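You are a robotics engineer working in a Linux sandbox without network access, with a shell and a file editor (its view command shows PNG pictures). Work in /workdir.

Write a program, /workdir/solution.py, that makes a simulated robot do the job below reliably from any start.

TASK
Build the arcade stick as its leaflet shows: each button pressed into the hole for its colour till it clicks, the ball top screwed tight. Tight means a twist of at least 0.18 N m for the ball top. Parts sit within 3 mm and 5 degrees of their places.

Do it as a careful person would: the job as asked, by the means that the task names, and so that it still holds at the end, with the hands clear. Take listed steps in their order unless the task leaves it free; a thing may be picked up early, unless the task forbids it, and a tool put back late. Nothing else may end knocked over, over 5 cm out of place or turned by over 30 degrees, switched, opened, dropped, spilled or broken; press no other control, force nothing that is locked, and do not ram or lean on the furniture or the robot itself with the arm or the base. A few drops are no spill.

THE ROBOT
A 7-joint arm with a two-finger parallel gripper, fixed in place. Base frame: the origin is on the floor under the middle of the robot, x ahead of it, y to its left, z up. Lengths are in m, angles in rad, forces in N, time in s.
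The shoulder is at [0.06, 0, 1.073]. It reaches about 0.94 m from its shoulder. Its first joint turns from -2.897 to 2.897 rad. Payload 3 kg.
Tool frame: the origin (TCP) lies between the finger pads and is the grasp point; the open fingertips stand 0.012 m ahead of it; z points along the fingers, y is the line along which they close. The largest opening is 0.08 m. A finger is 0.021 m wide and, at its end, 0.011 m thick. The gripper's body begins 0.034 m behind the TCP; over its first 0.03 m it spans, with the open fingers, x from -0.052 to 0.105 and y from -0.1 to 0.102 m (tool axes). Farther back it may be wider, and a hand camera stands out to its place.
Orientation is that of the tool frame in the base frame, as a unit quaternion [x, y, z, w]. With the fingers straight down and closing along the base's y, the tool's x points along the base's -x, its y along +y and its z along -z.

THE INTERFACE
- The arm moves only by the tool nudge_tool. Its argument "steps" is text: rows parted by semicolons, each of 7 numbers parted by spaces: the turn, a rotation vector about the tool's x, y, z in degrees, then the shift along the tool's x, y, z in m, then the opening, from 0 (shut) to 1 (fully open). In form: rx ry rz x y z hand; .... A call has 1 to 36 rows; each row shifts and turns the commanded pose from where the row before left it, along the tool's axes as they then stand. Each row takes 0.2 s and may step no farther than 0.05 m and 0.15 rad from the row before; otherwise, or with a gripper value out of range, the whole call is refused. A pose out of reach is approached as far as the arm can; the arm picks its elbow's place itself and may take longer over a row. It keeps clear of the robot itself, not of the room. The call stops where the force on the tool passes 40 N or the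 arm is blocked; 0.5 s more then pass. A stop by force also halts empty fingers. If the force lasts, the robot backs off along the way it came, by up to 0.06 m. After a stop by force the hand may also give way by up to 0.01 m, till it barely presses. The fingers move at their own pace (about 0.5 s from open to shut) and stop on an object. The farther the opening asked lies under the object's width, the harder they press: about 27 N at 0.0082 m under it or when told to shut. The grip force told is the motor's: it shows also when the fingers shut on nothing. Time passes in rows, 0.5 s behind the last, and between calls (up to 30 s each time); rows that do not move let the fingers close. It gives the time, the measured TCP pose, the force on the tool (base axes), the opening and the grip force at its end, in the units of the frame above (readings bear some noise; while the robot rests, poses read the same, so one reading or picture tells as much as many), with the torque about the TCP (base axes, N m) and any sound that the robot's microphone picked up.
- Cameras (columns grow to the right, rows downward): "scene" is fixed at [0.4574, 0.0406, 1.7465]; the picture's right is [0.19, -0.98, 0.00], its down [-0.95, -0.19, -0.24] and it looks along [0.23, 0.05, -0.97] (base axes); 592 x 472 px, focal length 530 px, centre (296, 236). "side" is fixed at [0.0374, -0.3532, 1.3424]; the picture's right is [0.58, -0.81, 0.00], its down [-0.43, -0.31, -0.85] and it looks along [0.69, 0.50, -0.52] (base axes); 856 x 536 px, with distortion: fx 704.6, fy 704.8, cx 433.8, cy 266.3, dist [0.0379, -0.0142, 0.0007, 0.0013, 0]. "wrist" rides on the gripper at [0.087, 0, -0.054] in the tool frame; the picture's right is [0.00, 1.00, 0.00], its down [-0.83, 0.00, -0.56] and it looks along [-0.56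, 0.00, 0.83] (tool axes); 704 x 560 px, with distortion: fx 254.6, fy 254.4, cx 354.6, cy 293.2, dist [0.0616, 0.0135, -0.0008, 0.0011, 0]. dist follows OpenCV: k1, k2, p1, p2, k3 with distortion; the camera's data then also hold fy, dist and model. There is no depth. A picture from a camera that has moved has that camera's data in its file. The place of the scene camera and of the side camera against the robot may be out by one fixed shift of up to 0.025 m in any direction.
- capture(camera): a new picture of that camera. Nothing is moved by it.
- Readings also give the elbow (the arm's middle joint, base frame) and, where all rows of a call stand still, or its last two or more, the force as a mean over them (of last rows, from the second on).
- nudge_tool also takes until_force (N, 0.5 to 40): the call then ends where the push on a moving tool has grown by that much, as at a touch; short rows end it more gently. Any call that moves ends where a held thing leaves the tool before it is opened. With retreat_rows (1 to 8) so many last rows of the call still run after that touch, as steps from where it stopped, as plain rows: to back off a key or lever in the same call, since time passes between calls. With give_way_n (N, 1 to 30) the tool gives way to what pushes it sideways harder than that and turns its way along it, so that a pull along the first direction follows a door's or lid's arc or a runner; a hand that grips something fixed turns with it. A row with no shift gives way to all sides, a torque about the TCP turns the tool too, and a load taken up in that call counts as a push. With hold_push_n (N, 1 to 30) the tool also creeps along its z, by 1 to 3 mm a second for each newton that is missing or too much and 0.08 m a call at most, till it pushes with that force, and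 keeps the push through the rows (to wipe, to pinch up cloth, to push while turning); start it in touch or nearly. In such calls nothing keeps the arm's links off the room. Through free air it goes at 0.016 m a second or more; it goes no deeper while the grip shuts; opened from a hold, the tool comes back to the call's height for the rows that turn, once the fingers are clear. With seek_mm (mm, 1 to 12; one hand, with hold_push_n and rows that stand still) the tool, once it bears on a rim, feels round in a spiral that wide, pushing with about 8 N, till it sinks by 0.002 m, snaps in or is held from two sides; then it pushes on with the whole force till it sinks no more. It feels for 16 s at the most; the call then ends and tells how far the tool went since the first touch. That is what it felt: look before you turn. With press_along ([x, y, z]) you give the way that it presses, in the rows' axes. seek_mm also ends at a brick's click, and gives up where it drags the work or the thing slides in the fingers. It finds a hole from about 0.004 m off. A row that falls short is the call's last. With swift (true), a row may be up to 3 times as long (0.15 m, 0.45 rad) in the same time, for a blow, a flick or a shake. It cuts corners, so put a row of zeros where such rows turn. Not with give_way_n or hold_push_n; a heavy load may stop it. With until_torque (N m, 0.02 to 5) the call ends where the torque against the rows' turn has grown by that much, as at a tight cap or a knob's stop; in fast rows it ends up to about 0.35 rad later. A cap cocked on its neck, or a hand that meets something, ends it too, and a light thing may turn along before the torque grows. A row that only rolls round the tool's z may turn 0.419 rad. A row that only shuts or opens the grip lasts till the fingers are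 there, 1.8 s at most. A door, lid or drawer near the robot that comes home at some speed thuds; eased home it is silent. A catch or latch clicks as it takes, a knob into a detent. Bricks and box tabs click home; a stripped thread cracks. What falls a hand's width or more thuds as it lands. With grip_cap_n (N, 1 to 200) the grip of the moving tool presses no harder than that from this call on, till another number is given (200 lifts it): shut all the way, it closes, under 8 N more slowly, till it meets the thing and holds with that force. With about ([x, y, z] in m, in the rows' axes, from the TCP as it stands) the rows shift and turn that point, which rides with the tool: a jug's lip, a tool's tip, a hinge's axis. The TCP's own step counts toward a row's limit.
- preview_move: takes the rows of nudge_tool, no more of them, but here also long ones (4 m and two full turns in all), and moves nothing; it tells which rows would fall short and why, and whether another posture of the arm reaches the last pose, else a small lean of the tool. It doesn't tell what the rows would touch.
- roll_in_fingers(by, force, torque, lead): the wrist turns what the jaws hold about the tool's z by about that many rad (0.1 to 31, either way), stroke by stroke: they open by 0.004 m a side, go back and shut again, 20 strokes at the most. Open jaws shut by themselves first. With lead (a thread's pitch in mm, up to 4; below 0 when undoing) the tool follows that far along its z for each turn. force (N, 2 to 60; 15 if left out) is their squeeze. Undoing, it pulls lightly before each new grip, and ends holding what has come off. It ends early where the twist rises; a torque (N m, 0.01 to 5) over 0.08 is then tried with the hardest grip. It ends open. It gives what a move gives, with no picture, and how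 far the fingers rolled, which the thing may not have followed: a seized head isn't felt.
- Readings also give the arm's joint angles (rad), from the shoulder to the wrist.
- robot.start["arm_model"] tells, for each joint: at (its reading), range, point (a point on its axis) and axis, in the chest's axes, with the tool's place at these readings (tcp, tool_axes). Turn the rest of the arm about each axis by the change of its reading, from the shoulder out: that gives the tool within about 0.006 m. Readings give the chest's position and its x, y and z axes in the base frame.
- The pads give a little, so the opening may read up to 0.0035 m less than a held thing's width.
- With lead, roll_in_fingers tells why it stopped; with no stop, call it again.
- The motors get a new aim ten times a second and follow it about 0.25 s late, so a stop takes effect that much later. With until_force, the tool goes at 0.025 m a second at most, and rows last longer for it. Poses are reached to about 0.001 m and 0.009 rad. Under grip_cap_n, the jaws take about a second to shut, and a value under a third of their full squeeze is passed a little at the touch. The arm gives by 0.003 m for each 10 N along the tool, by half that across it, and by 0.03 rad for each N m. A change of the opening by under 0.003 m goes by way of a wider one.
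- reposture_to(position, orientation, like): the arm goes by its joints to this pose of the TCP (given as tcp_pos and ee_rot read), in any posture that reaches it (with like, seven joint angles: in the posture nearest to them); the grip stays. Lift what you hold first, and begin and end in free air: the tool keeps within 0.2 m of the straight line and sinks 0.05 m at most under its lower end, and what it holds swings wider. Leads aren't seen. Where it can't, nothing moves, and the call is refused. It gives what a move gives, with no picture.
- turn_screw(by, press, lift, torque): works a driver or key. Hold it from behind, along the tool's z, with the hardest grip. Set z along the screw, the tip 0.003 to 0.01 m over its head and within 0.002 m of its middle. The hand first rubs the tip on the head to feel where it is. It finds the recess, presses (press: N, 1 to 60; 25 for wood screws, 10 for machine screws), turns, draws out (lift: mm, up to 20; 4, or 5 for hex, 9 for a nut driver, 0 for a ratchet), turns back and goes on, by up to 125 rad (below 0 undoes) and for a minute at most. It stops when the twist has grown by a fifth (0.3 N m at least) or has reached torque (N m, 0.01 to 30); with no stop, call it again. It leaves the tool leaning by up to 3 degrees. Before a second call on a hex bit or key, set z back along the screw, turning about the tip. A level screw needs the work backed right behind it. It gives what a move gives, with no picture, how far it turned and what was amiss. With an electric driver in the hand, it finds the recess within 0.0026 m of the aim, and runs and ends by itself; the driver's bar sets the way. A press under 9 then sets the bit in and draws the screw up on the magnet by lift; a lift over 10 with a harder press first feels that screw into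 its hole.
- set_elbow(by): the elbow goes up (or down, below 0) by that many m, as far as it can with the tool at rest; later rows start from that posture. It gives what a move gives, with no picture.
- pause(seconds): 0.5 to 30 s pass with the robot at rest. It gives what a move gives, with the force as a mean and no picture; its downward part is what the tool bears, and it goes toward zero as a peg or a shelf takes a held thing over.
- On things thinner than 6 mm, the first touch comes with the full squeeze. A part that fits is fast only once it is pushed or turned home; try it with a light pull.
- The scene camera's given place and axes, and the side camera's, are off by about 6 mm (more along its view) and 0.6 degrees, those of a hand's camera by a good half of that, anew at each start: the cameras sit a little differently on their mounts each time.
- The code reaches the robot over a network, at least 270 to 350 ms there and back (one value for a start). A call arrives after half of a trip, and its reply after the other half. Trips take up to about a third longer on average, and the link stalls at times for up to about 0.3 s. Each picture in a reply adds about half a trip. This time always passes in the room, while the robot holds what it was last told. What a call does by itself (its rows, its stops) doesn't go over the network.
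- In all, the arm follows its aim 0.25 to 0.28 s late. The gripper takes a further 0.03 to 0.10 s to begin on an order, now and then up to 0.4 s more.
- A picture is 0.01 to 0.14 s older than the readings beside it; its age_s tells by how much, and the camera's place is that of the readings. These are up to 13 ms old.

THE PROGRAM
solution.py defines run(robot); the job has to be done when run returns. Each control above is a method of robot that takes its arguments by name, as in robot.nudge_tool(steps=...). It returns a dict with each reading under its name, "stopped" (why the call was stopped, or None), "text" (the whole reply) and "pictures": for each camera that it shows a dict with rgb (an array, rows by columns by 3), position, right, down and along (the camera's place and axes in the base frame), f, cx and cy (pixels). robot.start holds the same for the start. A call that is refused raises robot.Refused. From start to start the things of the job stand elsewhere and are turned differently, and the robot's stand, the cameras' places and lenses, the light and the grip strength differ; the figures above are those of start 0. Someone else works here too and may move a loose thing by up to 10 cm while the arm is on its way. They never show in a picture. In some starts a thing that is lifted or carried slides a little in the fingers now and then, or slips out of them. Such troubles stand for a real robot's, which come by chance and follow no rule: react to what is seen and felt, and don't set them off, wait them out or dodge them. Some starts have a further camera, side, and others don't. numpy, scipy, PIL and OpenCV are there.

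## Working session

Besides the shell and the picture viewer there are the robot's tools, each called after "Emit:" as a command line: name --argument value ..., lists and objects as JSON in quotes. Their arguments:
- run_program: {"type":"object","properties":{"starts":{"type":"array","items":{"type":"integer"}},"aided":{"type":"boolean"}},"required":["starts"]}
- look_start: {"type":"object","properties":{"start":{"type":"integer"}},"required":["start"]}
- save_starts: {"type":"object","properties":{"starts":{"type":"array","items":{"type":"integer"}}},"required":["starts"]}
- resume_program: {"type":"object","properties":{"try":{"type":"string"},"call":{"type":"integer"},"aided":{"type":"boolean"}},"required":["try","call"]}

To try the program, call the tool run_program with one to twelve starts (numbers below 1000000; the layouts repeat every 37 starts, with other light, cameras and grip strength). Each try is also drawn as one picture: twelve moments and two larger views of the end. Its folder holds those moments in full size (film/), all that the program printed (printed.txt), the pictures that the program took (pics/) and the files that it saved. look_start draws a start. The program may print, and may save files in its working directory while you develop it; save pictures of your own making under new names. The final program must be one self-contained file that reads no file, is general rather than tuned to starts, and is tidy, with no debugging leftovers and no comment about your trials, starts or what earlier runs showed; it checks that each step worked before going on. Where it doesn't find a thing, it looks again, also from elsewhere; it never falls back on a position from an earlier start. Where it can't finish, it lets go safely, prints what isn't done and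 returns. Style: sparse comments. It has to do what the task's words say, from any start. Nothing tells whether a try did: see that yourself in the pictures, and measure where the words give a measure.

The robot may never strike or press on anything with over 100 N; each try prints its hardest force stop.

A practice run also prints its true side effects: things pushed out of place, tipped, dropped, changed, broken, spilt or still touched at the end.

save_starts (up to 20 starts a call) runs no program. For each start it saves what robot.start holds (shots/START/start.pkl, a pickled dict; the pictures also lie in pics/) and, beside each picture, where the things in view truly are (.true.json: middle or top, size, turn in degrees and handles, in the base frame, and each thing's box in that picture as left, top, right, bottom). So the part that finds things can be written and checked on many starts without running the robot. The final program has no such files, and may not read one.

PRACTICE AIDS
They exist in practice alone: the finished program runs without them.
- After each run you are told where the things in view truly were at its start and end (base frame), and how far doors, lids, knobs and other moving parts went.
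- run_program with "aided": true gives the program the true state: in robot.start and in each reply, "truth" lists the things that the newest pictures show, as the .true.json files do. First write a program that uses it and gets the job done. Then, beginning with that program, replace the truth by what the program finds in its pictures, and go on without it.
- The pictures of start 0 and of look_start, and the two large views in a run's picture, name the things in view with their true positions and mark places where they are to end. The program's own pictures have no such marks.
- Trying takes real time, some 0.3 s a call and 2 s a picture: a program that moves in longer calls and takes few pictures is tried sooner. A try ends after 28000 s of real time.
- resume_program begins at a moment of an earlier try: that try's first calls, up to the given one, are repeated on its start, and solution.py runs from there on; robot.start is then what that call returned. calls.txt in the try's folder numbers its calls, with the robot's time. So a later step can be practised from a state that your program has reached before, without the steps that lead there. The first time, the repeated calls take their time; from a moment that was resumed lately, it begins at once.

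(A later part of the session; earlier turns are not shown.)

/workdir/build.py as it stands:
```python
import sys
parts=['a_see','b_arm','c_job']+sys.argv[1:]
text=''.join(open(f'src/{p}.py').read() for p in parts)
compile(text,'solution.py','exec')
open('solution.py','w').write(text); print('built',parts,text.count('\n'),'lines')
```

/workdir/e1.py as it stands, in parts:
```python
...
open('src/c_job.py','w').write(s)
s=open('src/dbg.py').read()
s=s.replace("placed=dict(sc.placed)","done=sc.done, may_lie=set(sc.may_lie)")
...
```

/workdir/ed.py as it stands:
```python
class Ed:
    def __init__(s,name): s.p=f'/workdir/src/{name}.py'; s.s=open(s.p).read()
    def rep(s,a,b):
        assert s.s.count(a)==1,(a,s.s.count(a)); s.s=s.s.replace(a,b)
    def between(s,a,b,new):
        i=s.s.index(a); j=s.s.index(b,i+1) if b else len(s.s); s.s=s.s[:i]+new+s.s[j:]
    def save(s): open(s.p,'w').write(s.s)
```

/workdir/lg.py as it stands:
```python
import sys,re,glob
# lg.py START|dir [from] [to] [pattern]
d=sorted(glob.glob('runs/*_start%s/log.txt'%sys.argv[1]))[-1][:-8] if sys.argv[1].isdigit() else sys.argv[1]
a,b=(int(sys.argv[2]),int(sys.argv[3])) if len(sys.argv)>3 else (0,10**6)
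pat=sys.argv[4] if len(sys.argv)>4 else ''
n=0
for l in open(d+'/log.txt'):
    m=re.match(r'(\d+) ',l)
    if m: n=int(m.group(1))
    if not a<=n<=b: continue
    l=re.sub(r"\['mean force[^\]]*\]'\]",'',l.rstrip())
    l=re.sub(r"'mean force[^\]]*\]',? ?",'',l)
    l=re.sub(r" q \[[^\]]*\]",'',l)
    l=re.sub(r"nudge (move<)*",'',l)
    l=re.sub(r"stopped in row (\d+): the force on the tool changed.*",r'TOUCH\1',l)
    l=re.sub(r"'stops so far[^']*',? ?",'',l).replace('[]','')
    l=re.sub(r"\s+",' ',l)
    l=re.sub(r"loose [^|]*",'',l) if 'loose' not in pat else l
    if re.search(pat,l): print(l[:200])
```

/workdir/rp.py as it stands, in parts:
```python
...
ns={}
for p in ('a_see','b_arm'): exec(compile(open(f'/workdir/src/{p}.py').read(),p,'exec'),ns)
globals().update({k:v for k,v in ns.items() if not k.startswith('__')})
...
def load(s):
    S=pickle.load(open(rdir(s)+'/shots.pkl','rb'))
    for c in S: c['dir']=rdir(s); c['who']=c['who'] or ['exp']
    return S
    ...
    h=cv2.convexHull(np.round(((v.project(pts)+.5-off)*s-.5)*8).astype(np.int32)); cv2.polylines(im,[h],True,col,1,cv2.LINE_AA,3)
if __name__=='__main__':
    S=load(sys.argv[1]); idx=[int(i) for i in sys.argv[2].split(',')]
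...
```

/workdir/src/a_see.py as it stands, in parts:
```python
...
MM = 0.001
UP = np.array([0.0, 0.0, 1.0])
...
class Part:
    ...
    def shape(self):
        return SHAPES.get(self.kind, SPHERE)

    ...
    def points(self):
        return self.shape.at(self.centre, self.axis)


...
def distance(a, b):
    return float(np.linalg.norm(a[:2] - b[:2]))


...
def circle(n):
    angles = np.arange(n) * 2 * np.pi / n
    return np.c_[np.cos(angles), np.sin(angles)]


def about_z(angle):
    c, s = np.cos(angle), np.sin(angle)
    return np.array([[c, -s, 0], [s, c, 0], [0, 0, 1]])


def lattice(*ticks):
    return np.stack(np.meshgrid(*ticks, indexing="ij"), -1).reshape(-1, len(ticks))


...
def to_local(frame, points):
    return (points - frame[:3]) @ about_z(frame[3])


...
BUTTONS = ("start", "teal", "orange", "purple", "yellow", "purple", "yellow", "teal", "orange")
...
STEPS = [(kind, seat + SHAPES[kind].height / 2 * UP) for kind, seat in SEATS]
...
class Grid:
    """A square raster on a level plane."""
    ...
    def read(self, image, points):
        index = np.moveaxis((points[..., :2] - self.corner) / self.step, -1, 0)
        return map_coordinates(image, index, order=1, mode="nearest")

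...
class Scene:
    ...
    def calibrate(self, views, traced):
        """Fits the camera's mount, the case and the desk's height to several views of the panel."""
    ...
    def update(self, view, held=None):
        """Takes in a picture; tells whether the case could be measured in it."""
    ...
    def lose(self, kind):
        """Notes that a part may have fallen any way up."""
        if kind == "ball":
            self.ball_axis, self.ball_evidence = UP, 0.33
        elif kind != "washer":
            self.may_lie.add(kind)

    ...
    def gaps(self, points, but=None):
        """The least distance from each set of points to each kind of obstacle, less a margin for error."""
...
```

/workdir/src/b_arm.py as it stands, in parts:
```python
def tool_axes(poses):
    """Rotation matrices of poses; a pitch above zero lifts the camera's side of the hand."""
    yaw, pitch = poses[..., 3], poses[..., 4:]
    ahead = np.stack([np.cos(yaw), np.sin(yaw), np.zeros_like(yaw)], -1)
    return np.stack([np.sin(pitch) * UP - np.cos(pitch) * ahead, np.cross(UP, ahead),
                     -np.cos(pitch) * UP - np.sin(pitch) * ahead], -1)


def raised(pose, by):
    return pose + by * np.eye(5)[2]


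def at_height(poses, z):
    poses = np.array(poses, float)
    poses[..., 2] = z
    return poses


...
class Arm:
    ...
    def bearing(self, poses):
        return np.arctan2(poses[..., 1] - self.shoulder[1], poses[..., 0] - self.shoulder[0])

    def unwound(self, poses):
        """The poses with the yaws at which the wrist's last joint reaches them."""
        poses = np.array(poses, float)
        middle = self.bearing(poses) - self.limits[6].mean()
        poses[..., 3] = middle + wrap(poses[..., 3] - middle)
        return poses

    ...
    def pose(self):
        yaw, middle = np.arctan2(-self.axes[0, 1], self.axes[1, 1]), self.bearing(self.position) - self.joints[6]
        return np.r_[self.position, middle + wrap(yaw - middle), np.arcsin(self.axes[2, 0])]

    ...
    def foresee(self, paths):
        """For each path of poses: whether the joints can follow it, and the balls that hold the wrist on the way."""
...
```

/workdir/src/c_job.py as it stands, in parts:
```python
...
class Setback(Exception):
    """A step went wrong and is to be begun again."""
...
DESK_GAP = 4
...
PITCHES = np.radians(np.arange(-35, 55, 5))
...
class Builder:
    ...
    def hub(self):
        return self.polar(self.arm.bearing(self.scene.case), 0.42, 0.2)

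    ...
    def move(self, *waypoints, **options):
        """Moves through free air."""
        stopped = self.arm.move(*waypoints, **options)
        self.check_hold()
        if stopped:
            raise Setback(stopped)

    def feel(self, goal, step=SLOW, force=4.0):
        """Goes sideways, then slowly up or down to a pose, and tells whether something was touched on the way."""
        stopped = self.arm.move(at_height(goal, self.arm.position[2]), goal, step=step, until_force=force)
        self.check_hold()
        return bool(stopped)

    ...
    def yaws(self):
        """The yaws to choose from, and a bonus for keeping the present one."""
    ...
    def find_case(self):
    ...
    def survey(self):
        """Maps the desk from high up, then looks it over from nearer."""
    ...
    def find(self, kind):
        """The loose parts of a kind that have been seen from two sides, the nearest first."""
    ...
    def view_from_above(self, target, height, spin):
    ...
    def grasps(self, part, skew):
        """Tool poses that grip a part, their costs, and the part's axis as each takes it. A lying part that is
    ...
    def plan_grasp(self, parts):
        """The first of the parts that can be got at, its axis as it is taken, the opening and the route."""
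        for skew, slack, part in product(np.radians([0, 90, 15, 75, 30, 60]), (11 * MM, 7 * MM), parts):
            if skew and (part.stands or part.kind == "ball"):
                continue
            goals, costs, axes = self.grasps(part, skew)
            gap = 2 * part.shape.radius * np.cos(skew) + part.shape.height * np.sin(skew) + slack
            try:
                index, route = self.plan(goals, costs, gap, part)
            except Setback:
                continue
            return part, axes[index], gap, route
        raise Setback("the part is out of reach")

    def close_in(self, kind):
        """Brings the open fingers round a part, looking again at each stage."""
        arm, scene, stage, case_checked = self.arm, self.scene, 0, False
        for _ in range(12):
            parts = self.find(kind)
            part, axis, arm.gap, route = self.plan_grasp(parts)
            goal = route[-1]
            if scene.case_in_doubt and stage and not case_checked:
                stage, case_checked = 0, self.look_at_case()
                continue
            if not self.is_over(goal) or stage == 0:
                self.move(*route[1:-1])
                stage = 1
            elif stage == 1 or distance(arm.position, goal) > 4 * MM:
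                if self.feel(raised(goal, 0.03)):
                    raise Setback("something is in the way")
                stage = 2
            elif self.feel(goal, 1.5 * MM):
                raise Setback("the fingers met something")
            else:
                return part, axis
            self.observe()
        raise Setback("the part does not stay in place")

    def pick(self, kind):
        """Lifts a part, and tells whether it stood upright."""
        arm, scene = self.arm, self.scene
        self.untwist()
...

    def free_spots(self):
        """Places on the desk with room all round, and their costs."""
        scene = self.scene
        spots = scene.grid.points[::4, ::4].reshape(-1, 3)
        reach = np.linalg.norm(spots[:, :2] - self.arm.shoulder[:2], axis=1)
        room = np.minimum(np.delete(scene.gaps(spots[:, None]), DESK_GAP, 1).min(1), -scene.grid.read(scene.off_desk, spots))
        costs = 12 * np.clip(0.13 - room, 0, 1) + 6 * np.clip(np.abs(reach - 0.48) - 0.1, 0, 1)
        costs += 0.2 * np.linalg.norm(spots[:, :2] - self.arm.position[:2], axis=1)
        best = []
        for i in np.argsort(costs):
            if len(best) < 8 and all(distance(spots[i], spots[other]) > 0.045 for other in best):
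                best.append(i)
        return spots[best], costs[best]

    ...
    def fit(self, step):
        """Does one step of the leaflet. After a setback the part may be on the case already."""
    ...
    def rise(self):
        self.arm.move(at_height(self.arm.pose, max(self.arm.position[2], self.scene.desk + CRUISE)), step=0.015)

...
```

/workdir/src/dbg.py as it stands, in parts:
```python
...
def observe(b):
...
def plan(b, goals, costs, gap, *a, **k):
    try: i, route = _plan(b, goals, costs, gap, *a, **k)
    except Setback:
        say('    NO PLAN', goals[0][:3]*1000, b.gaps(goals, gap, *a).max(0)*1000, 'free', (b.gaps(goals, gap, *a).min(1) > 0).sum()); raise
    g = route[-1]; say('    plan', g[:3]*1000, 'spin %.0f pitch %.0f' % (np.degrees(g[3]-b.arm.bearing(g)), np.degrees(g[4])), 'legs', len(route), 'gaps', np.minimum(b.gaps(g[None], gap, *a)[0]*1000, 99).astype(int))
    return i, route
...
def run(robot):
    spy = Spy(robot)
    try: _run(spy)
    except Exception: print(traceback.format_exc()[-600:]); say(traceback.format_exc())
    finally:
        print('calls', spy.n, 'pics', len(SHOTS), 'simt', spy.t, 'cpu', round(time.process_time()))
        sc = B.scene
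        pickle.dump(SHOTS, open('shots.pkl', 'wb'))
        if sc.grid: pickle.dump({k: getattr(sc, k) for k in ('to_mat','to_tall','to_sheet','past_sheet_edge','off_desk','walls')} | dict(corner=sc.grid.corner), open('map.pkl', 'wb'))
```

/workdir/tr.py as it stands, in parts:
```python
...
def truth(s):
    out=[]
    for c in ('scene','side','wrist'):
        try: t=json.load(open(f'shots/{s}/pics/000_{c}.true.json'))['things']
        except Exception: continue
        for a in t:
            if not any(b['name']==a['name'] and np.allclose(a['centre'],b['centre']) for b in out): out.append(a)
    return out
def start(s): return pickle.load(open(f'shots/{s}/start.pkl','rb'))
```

```bash
cd /workdir
python lg.py 10 305 430 'SETB|tilt[0-9]+$|seek|TOUCH|w0\.' | cut -c1-150 | sed 's/case [^b|]*//' | awk 'NR%1==0' | grep -v "LOOK" | uniq | head -60
```

```text
 | near ball [481.6 519.4 757.3] err[-0.4 -0.6 0.3] tilt58
 | near ball [481.7 518.9 757.3] err[-0.3 -1.1 0.3] tilt58
!!!! SETBACK the thread does not take
 | near ball [481.7 519. 757.3] err[-0.3 -1. 0.3] tilt58
 | near ball [482.2 519.4 757.3] err[ 0.2 -0.6 0.3] tilt58
 | near ball [482.3 519.6 757.3] err[ 0.3 -0.4 0.3] tilt58
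353 feel<set_down t1349 rows 15 [478.2 520.6 757.9] F [0.1, -0.1, 0.0] Mz 0.02 w33.2 ["TOUCH14
 | near ball [480. 519.6 758. ] err[ 2. -0.4 2. ] tilt0
 | near ball [478.6 519.9 757.3] err[ 0.6 -0.1 1.3] tilt0
 | near ball [478.9 520.2 757.3] err[0.9 0.2 1.3] tilt0
371 pick t1416 rows 7 [476.8 521.6 881.4] F [-0.1, -0.1, -0.4] Mz 0.01 w0.0 ['heard: thud', 'stopped in row 7: the held thing left the tool; the comma
!!!! SETBACK the part slipped out of the fingers
372 rise<recover t1417 rows 3 [476.8 521.6 881.4] F [-0.4, 0.5, -0.3] Mz 0.0 w0.0 
374 travel t1423 rows 13 [479.3 247.8 980.6] F [0.2, 0.6, -0.1] Mz 0.01 w0.0 
376 travel t1427 rows 7 [478. 331.6 930.5] F [-0.6, 0.8, 0.1] Mz 0.02 w0.0 
378 travel t1433 rows 14 [478.8 334.3 930.6] F [-0.3, -0.2, -0.3] Mz 0.0 w0.0 
380 travel t1440 rows 23 [477.1 333. 931.7] F [0.0, -0.3, -0.1] Mz -0.02 w0.0 
 | near ball [569.2 591. 757.3] err[ 0.2 -0. 1.3] tilt147
404 feel<set_down t1544 rows 16 [481.8 520. 757.1] F [0.0, -0.9, 0.2] Mz 0.0 w33.1 ["TOUCH12
 | near ball [483.8 513.5 757.3] err[-1.2 0.5 1.3] tilt147
 | near ball [484.6 513.2 757.3] err[-0.4 0.2 1.3] tilt147
 | near ball [484.9 513. 757.3] err[-0.1 0. 1.3] tilt147
 | near ball [484.7 513.1 757.3] err[-0.3 0.1 1.3] tilt147
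424 pick t1619 rows 7 [484. 512. 878.7] F [-0.3, 0.9, 1.0] Mz -0.01 w0.2 ['heard: thud', 'stopped in row 7: the held thing left the tool; the commande
!!!! SETBACK the part slipped out of the fingers
425 rise<recover t1621 rows 3 [484.1 512. 880.8] F [-0.4, 0.7, 0.5] Mz 0.01 w0.2 
427 travel t1626 rows 13 [480.3 248.5 981.1] F [-0.3, 0.8, -0.4] Mz -0.01 w0.2 
429 travel t1630 rows 7 [477.8 334.3 930.8] F [-0.7, 0.3, -0.1] Mz 0.01 w0.2 
```

```bash
cd /workdir; cat tr.py; python - <<'E'
from tr import *
import json,glob
T={}
for f in glob.glob('shots/35/pics/*.true.json'):
    j=json.load(open(f)); j=j if isinstance(j,list) else j.get('things',j)
    for a in j: T[(a['name'],tuple(a['centre']))]=a
for a in T.values(): print(a['name'],a['centre'],a['size'],a['yaw'],a['tilt'])
E
```

```text
import json,pickle,numpy as np
def truth(s):
    out=[]
    for c in ('scene','side','wrist'):
        try: t=json.load(open(f'shots/{s}/pics/000_{c}.true.json'))['things']
        except Exception: continue
        for a in t:
            if not any(b['name']==a['name'] and np.allclose(a['centre'],b['centre']) for b in out): out.append(a)
    return out
def start(s): return pickle.load(open(f'shots/{s}/start.pkl','rb'))
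arcade stick case [0.45, -0.136, 0.786] [0.286, 0.196, 0.092] -137.0 0
shaft sleeve [0.642, -0.053, 0.747] [0.014, 0.014, 0.028] 30.0 90
dust washer [0.736, -0.047, 0.763] [0.04, 0.04, 0.002] -146.0 0
arcade button [0.667, -0.234, 0.753] [0.033, 0.033, 0.026] 172.0 0
arcade button [0.486, 0.083, 0.753] [0.033, 0.033, 0.026] -131.0 0
arcade button [0.79, 0.114, 0.753] [0.033, 0.033, 0.026] 8.0 0
arcade button [0.66, 0.068, 0.753] [0.033, 0.033, 0.026] 121.0 0
arcade button [0.554, 0.138, 0.753] [0.033, 0.033, 0.026] 137.0 0
arcade button [0.754, -0.159, 0.753] [0.033, 0.033, 0.026] 70.0 0
arcade button [0.604, -0.198, 0.753] [0.033, 0.033, 0.026] -163.0 0
arcade button [0.89, 0.016, 0.753] [0.033, 0.033, 0.026] -143.0 0
small start button [0.595, -0.027, 0.753] [0.027, 0.027, 0.026] 118.0 0
ball top [0.697, 0.216, 0.756] [0.035, 0.035, 0.033] 30.0 0
peg stand [0.741, -0.044, 0.753] [0.2, 0.055, 0.027] -146.0 0
memory stick [0.33, -0.304, 0.769] [0.007, 0.133, 0.041] -135.0 2
thumb nut [0.244, -0.216, 0.762] [0.016, 0.016, 0.026] -135.0 0
```

```bash
cd /workdir; cat > fz.py <<'E'
"""offline feasibility harness: mk(layout) -> Builder with true scene"""
import sys,pickle,glob,os,time
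from tr import truth,start
ns={}
for p in ('a_see','b_arm','c_job'): exec(compile(open(f'/workdir/src/{p}.py').read(),p,'exec'),ns)
globals().update({k:v for k,v in ns.items() if not k.startswith('__')})
np.set_printoptions(suppress=True,precision=1,linewidth=200)
M=pickle.load(open('runs/025_start10/map.pkl','rb')); G0=Grid(M['corner']+.72,.74,.72,4*MM)
REF={'glue stick':(.775,.065),'memory stick':(.548,.019),'thumb nut':(.425,.02),'cotton bud pot':(.87,.08)}
def allT(L):
    T=truth(L)
    for s in range(200,240):
        if s%37==L: T+=[a for a in truth(s) if not any(b['name']==a['name'] and np.allclose(a['centre'],b['centre'],atol=.003) for b in T)]
    return T
class Fake:
    class Refused(Exception): pass
def mk(L):
    T=allT(L); r=Fake(); r.start=start(L); b=Builder(r); sc=b.scene
    for n,ref in REF.items():
        c=[a for a in T if a['name']==n]
        if c:
            yaw=np.radians(round(c[0]['yaw']/45)*45+90); R=about_z(yaw); a=max(c,key=lambda a:np.array(a['centre'])@R[:,1]); fr=np.r_[np.array(a['centre'])[:2]-R[:2,:2]@ref,0,yaw]; break
    else: return None
    g=lambda n:[a for a in T if a['name']==n]
    a=g('arcade stick case')[0]; sc.case=np.r_[a['centre'][:2],.7936,np.radians(a['yaw'])]
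    w=g('dust washer')[0]; a=(g('peg stand') or [w])[0]; sc.stand=np.r_[a['centre'][:2],.751,np.radians(a['yaw'])]
    sc.grid=Grid(sc.case,.74,.72,4*MM); loc=to_local(fr,sc.grid.points)
    for k in ('to_mat','to_tall','to_sheet','past_sheet_edge','off_desk'): setattr(sc,k,G0.read(M[k],loc))
    N=M['walls'][0]@R[:2,:2].T; sc.walls=N,M['walls'][1]+N@fr[:2]; b.frame=fr
    B=g('arcade button')
    sc.loose=[Part(k,np.array(a['centre'])) for k,a in zip(BUTTONS[1:],B)]
    for k,n in (('start','small start button'),('sleeve','shaft sleeve'),('washer','dust washer'),('ball','ball top')):
        a=g(n)[0]; sc.loose.append(Part(k,np.array(a['centre']),UP if a['tilt']<45 or k=='ball' else about_z(np.radians(a['yaw']+SLEEVE_OFF))[:,0]))
    for p in sc.loose: p.confirmed=True
    b.nb=len(B); b.leaflet=[to_local(fr,np.array(a['centre']))*1000 for a in g('leaflet')]
    put(b,b.hub()); return b
SLEEVE_OFF=90
def put(b,pose):
    arm=b.arm; br=arm.bearing(pose); arm.joints=np.array([br,-.2,0,2.2,0,1.1,br-pose[3]])
    _,_,j=arm.foresee(np.tile(pose,(1,4,1))); arm.joints=j[0]; arm.position=pose[:3]; arm.axes=tool_axes(pose)
def one(L):
    b=mk(L)
    if b is None: return '%d no ref'%L
    sc=b.scene; out='%2d nb%d leaf%s'%(L,b.nb,b.leaflet)
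    for k,_ in STEPS:
        parts=[p for p in sc.loose if p.kind==k]
        if not parts: continue
        try:
            part,ax,gap,route=b.plan_grasp(parts); m=b.gaps(route[-1:],gap,part)[0]*1000; m[4]=99
            if m.min()<3: out+=' %s:%d@%.0f'%(k,m.argmin(),m.min())
        except Setback: part=parts[0]; out+=' %s:BLOCKED'%k
        sc.loose.remove(part); sc.done+=1
    return out
if __name__=='__main__':
    import multiprocessing as mp
    for o in mp.Pool(2).imap(one,[int(a) for a in sys.argv[1:]] or range(37)): print(o,flush=True)
E
time python fz.py
```

```text
0 no ref
1 no ref
 2 nb8 leaf[]
 3 nb8 leaf[]
4 no ref
 5 nb8 leaf[]
 6 nb8 leaf[] yellow:0@0 orange:BLOCKED
7 no ref
 8 nb8 leaf[] sleeve:0@2
 9 nb8 leaf[] teal:0@3
10 nb8 leaf[]
11 no ref
12 no ref
13 nb8 leaf[] teal:5@1
14 no ref
15 no ref
16 no ref
17 nb8 leaf[] purple:5@2
18 nb8 leaf[] start:3@2
19 nb8 leaf[]
20 nb8 leaf[]
21 nb8 leaf[]
22 nb8 leaf[]
23 nb8 leaf[array([884.6, 358.4, 873. ])]
24 nb8 leaf[]
25 nb8 leaf[]
26 nb8 leaf[]
27 no ref
28 nb8 leaf[]
29 nb8 leaf[] teal:5@3
30 no ref
31 nb8 leaf[array([874. , 361.9, 873. ])] yellow:BLOCKED
32 nb8 leaf[]
33 nb8 leaf[]
34 nb8 leaf[array([898., 376., 873.])]
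35 nb8 leaf[] sleeve:BLOCKED
36 nb8 leaf[]
real	3m20.499s
user	6m9.007s
sys	0m18.716s
```

```bash
cd /workdir; cat > q.py <<'E'
from fz import *
for L,k in ((6,'orange'),(31,'yellow'),(6,'yellow')):
    b=mk(L); sc=b.scene
    for p in sc.loose:
        if p.kind==k:
            others=sc.loose; sc.loose=[p]
            goals,costs,axes=b.grasps(p,0); g=b.gaps(b.arm.unwound(goals),.04,p); free=g.min(1)>0
            try: b.plan_grasp([p]); ok='ok alone'
            except Setback: ok='blocked alone'
            sc.loose=others
            print(L,k,'desk',to_local(b.frame,p.centre)*1000,'r %.0f'%(1000*distance(p.centre,b.arm.shoulder)),'bearing rel %.0f'%np.degrees(b.arm.bearing(p.centre)-b.frame[3]),ok,'free',free.sum(),'pitches',np.unique(np.degrees(goals[free,4]).round()),'max',g.max(0)*1000,'nn',sorted(round(1000*distance(p.centre,q.centre)) for q in others)[1:3])
E
python q.py
```

```text
6 orange desk [493. 673. 753.] r 751 bearing rel 64 blocked alone free 0 pitches [] max [ -4.6 616.6 632.9 312.4  13.5 998.5 999.  239.9 294.2 125.4] nn [85, 93]
6 orange desk [690. 241. 753.] r 582 bearing rel 24 ok alone free 572 pitches [-35. -30. -25. -20. -15. -10.  -5.   0.   5.  10.  15.  20.  25.  30.  35.  40.  45.  50.] max [341.9 185.  165.6  88.7  13.5 998.5 999.   82.8 215.8 142.7] nn [98, 206]
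31 yellow desk [573.5 678.  753. ] r 673 bearing rel 44 blocked alone free 0 pitches [] max [ -9.6 621.6 606.4 238.6  13.5 998.5 999.  291.4 353.4  92.3] nn [66, 102]
31 yellow desk [364.9 438.3 753. ] r 357 bearing rel 40 ok alone free 595 pitches [-35. -30. -25. -20. -15. -10.  -5.   0.   5.  10.  15.  20.  25.  30.  35.  40.  45.  50.] max [230.1 386.8 521.5 415.   13.5 998.5 999.   59.9 155.2 238.3] nn [83, 140]
6 yellow desk [555. 615. 753.] r 731 bearing rel 57 ok alone free 130 pitches [-35. -30. -25. -20. -15. -10.  -5.   0.   5.  10.  30.  35.  40.  45.  50.] max [ 53.4 558.6 559.3 238.5  13.5 998.5 999.  180.8 246.4  50.7] nn [72, 85]
6 yellow desk [753. 609. 753.] r 850 bearing rel 46 ok alone free 21 pitches [-15. -10.  -5.   0.   5.  10.  15.  25.  30.  35.  40.  45.  50.] max [ 59.4 559.8 496.6  53.9  13.5 998.5 999.  235.7 348.2  72.8] nn [92, 158]
```

```bash
cd /workdir; python - <<'E'
from ed import *
e=Ed('c_job')
e.rep('''            return part, axes[index], gap, route
        raise Setback("the part is out of reach")
''','''            return part, axes[index], gap, route
        return None

    def drag(self, part):
        """Draws a part that cannot be gripped towards more room, with the shut fingertips on its top."""
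        arm, (yaws, bonus) = self.arm, self.yaws()
        top = np.append(part.centre[:2], part.points[:, 2].max() + 12 * MM)
        yaw, pitch = lattice(yaws, PITCHES[3:12]).T
        goals = np.c_[np.tile(top + 3 * MM * UP, (len(yaw), 1)), yaw, pitch]
        goals[:, :3] += 12 * MM * (-UP - tool_axes(goals)[..., 2])
        _, route = self.plan(goals, 4 * np.abs(pitch), 0.0, part)
        shifts = np.pad(np.r_[0.03 * circle(16), 0.05 * circle(16)], ((0, 0), (0, 3)))
        ways = np.linspace(0, 1, 6)[:, None, None] * shifts
        room, costs = self.room_at((at_height(part.centre, self.scene.desk) + ways[..., :3]).reshape(-1, 3), part)
        room = room.reshape(6, -1)
        hand = self.gaps((route[-1] + ways).reshape(-1, 5), 0.0, part).reshape(6, len(shifts), -1).min((0, 2))
        free = (hand > 0) & (room.min(0) > np.minimum(room[0] - MM, part.shape.radius + 8 * MM))
        if not free.any():
            raise Setback("the part is out of reach")
        shift = shifts[np.argmin(costs[-len(shifts):] + 100 * ~free)]
        arm.gap = 0.0
        self.move(*route[1:-1])
        self.observe()
        if any(distance(other.centre, part.centre) < 5 * MM for other in self.scene.loose):
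            if not self.feel(raised(route[-1], 3 * MM)) and self.feel(raised(route[-1], -7 * MM), 0.5 * MM, 1.5):
                arm.move(arm.pose + shift, step=3 * MM, hold_push_n=2, press_along=(-UP @ arm.axes).tolist())
            self.rise()
            self.scene.lose(part.kind)
            self.observe()
''')
e.rep('''            part, axis, arm.gap, route = self.plan_grasp(parts)
''','''            grasp = self.plan_grasp(parts)
            if grasp is None:
                self.untangle(parts[0], stage)
                stage = -1
                continue
            part, axis, arm.gap, route = grasp
''') if 0 else None
e.rep('''            part, axis, arm.gap, route = self.plan_grasp(parts)
''','''            grasp = self.plan_grasp(parts)
            if grasp is None:
                self.view_from_above(parts[0].centre, 0.2, 0.0)
                grasp, stage = self.plan_grasp(parts := self.find(kind)), 0
            if grasp is None:
                self.drag(parts[0])
                continue
            part, axis, arm.gap, route = grasp
''')
e.rep('''            elif self.feel(goal, 1.5 * MM):
''','''            elif self.feel(goal, 1.5 * MM) and arm.position[2] > goal[2] + 4 * MM:
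''')
e.between('    def free_spots','        best = []','''    def room_at(self, spots, but=None):
        """The room round places on the desk, and how awkward each is for the hand."""
        scene = self.scene
        reach = np.linalg.norm(spots[:, :2] - self.arm.shoulder[:2], axis=1)
        room = np.delete(scene.gaps(spots[:, None], but), DESK_GAP, 1)
        room = np.c_[room, -scene.grid.read(scene.off_desk, spots)]
        return room.min(1), 80 * (np.clip(0.13 - room, 0, 1) ** 2).sum(1) + 6 * np.clip(np.abs(reach - 0.48) - 0.1, 0, 1)

    def free_spots(self):
        """Some places on the desk with room all round, and their costs."""
        spots = self.scene.grid.points[::4, ::4].reshape(-1, 3)
        room, costs = self.room_at(spots)
        costs += 0.2 * np.linalg.norm(spots[:, :2] - self.arm.position[:2], axis=1) + 10 * (room < 0.03)
''')
e.save()
s=open('src/dbg.py').read()
s=s.replace("'    NO PLAN'","'    NOPLAN'")
open('src/dbg.py','w').write(s)
E
cat > src/exp.py <<'E'
def _run(robot):
    b = Builder(robot); b.find_case(); b.calibrate(); b.survey()
    def tr(n): print([(np.array(a['centre'])*1000, a['tilt']) for a in robot.truth if a['name'].startswith(n) and distance(np.array(a['centre']), b.arm.position) < .07])
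    for k, n in (('start', 'small'), ('teal', 'arcade b'), ('ball', 'ball')):
        p = b.find(k)[0]; print(k, p.centre*1000); b.drag(p); tr(n)
    b.fit(9)
E
python build.py dbg exp
```

```text
built ['a_see', 'b_arm', 'c_job', 'dbg', 'exp'] 1737 lines
```

```bash
cd /workdir && ls && wc -l src/*.py solution.py && cat src/exp.py
```

```text
__pycache__
ba.py
bt.py
build.py
cal.pkl
d1.py
d10.py
d11.py
d12.py
d2.py
d3.py
d4.py
d5.py
d6.py
d7.py
d8.py
d9.py
e1.py
ed.py
ev.py
fz.py
lg.py
m1.py
m2.py
m3.py
m4.py
m5.py
m6.py
m7.py
m8.py
mont.py
ortho.py
pics
q.py
rp.py
runs
shots
show.py
sm.py
solution.py
src
st.py
start0
t1.py
t2.py
t3.py
t4.py
t5.py
tr.py
v
xlib.py
   836 src/a_see.py
   146 src/b_arm.py
   667 src/c_job.py
    82 src/dbg.py
     6 src/exp.py
     1 src/oracle.py
  1737 solution.py
  3475 total
def _run(robot):
    b = Builder(robot); b.find_case(); b.calibrate(); b.survey()
    def tr(n): print([(np.array(a['centre'])*1000, a['tilt']) for a in robot.truth if a['name'].startswith(n) and distance(np.array(a['centre']), b.arm.position) < .07])
    for k, n in (('start', 'small'), ('teal', 'arcade b'), ('ball', 'ball')):
        p = b.find(k)[0]; print(k, p.centre*1000); b.drag(p); tr(n)
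    b.fit(9)
```

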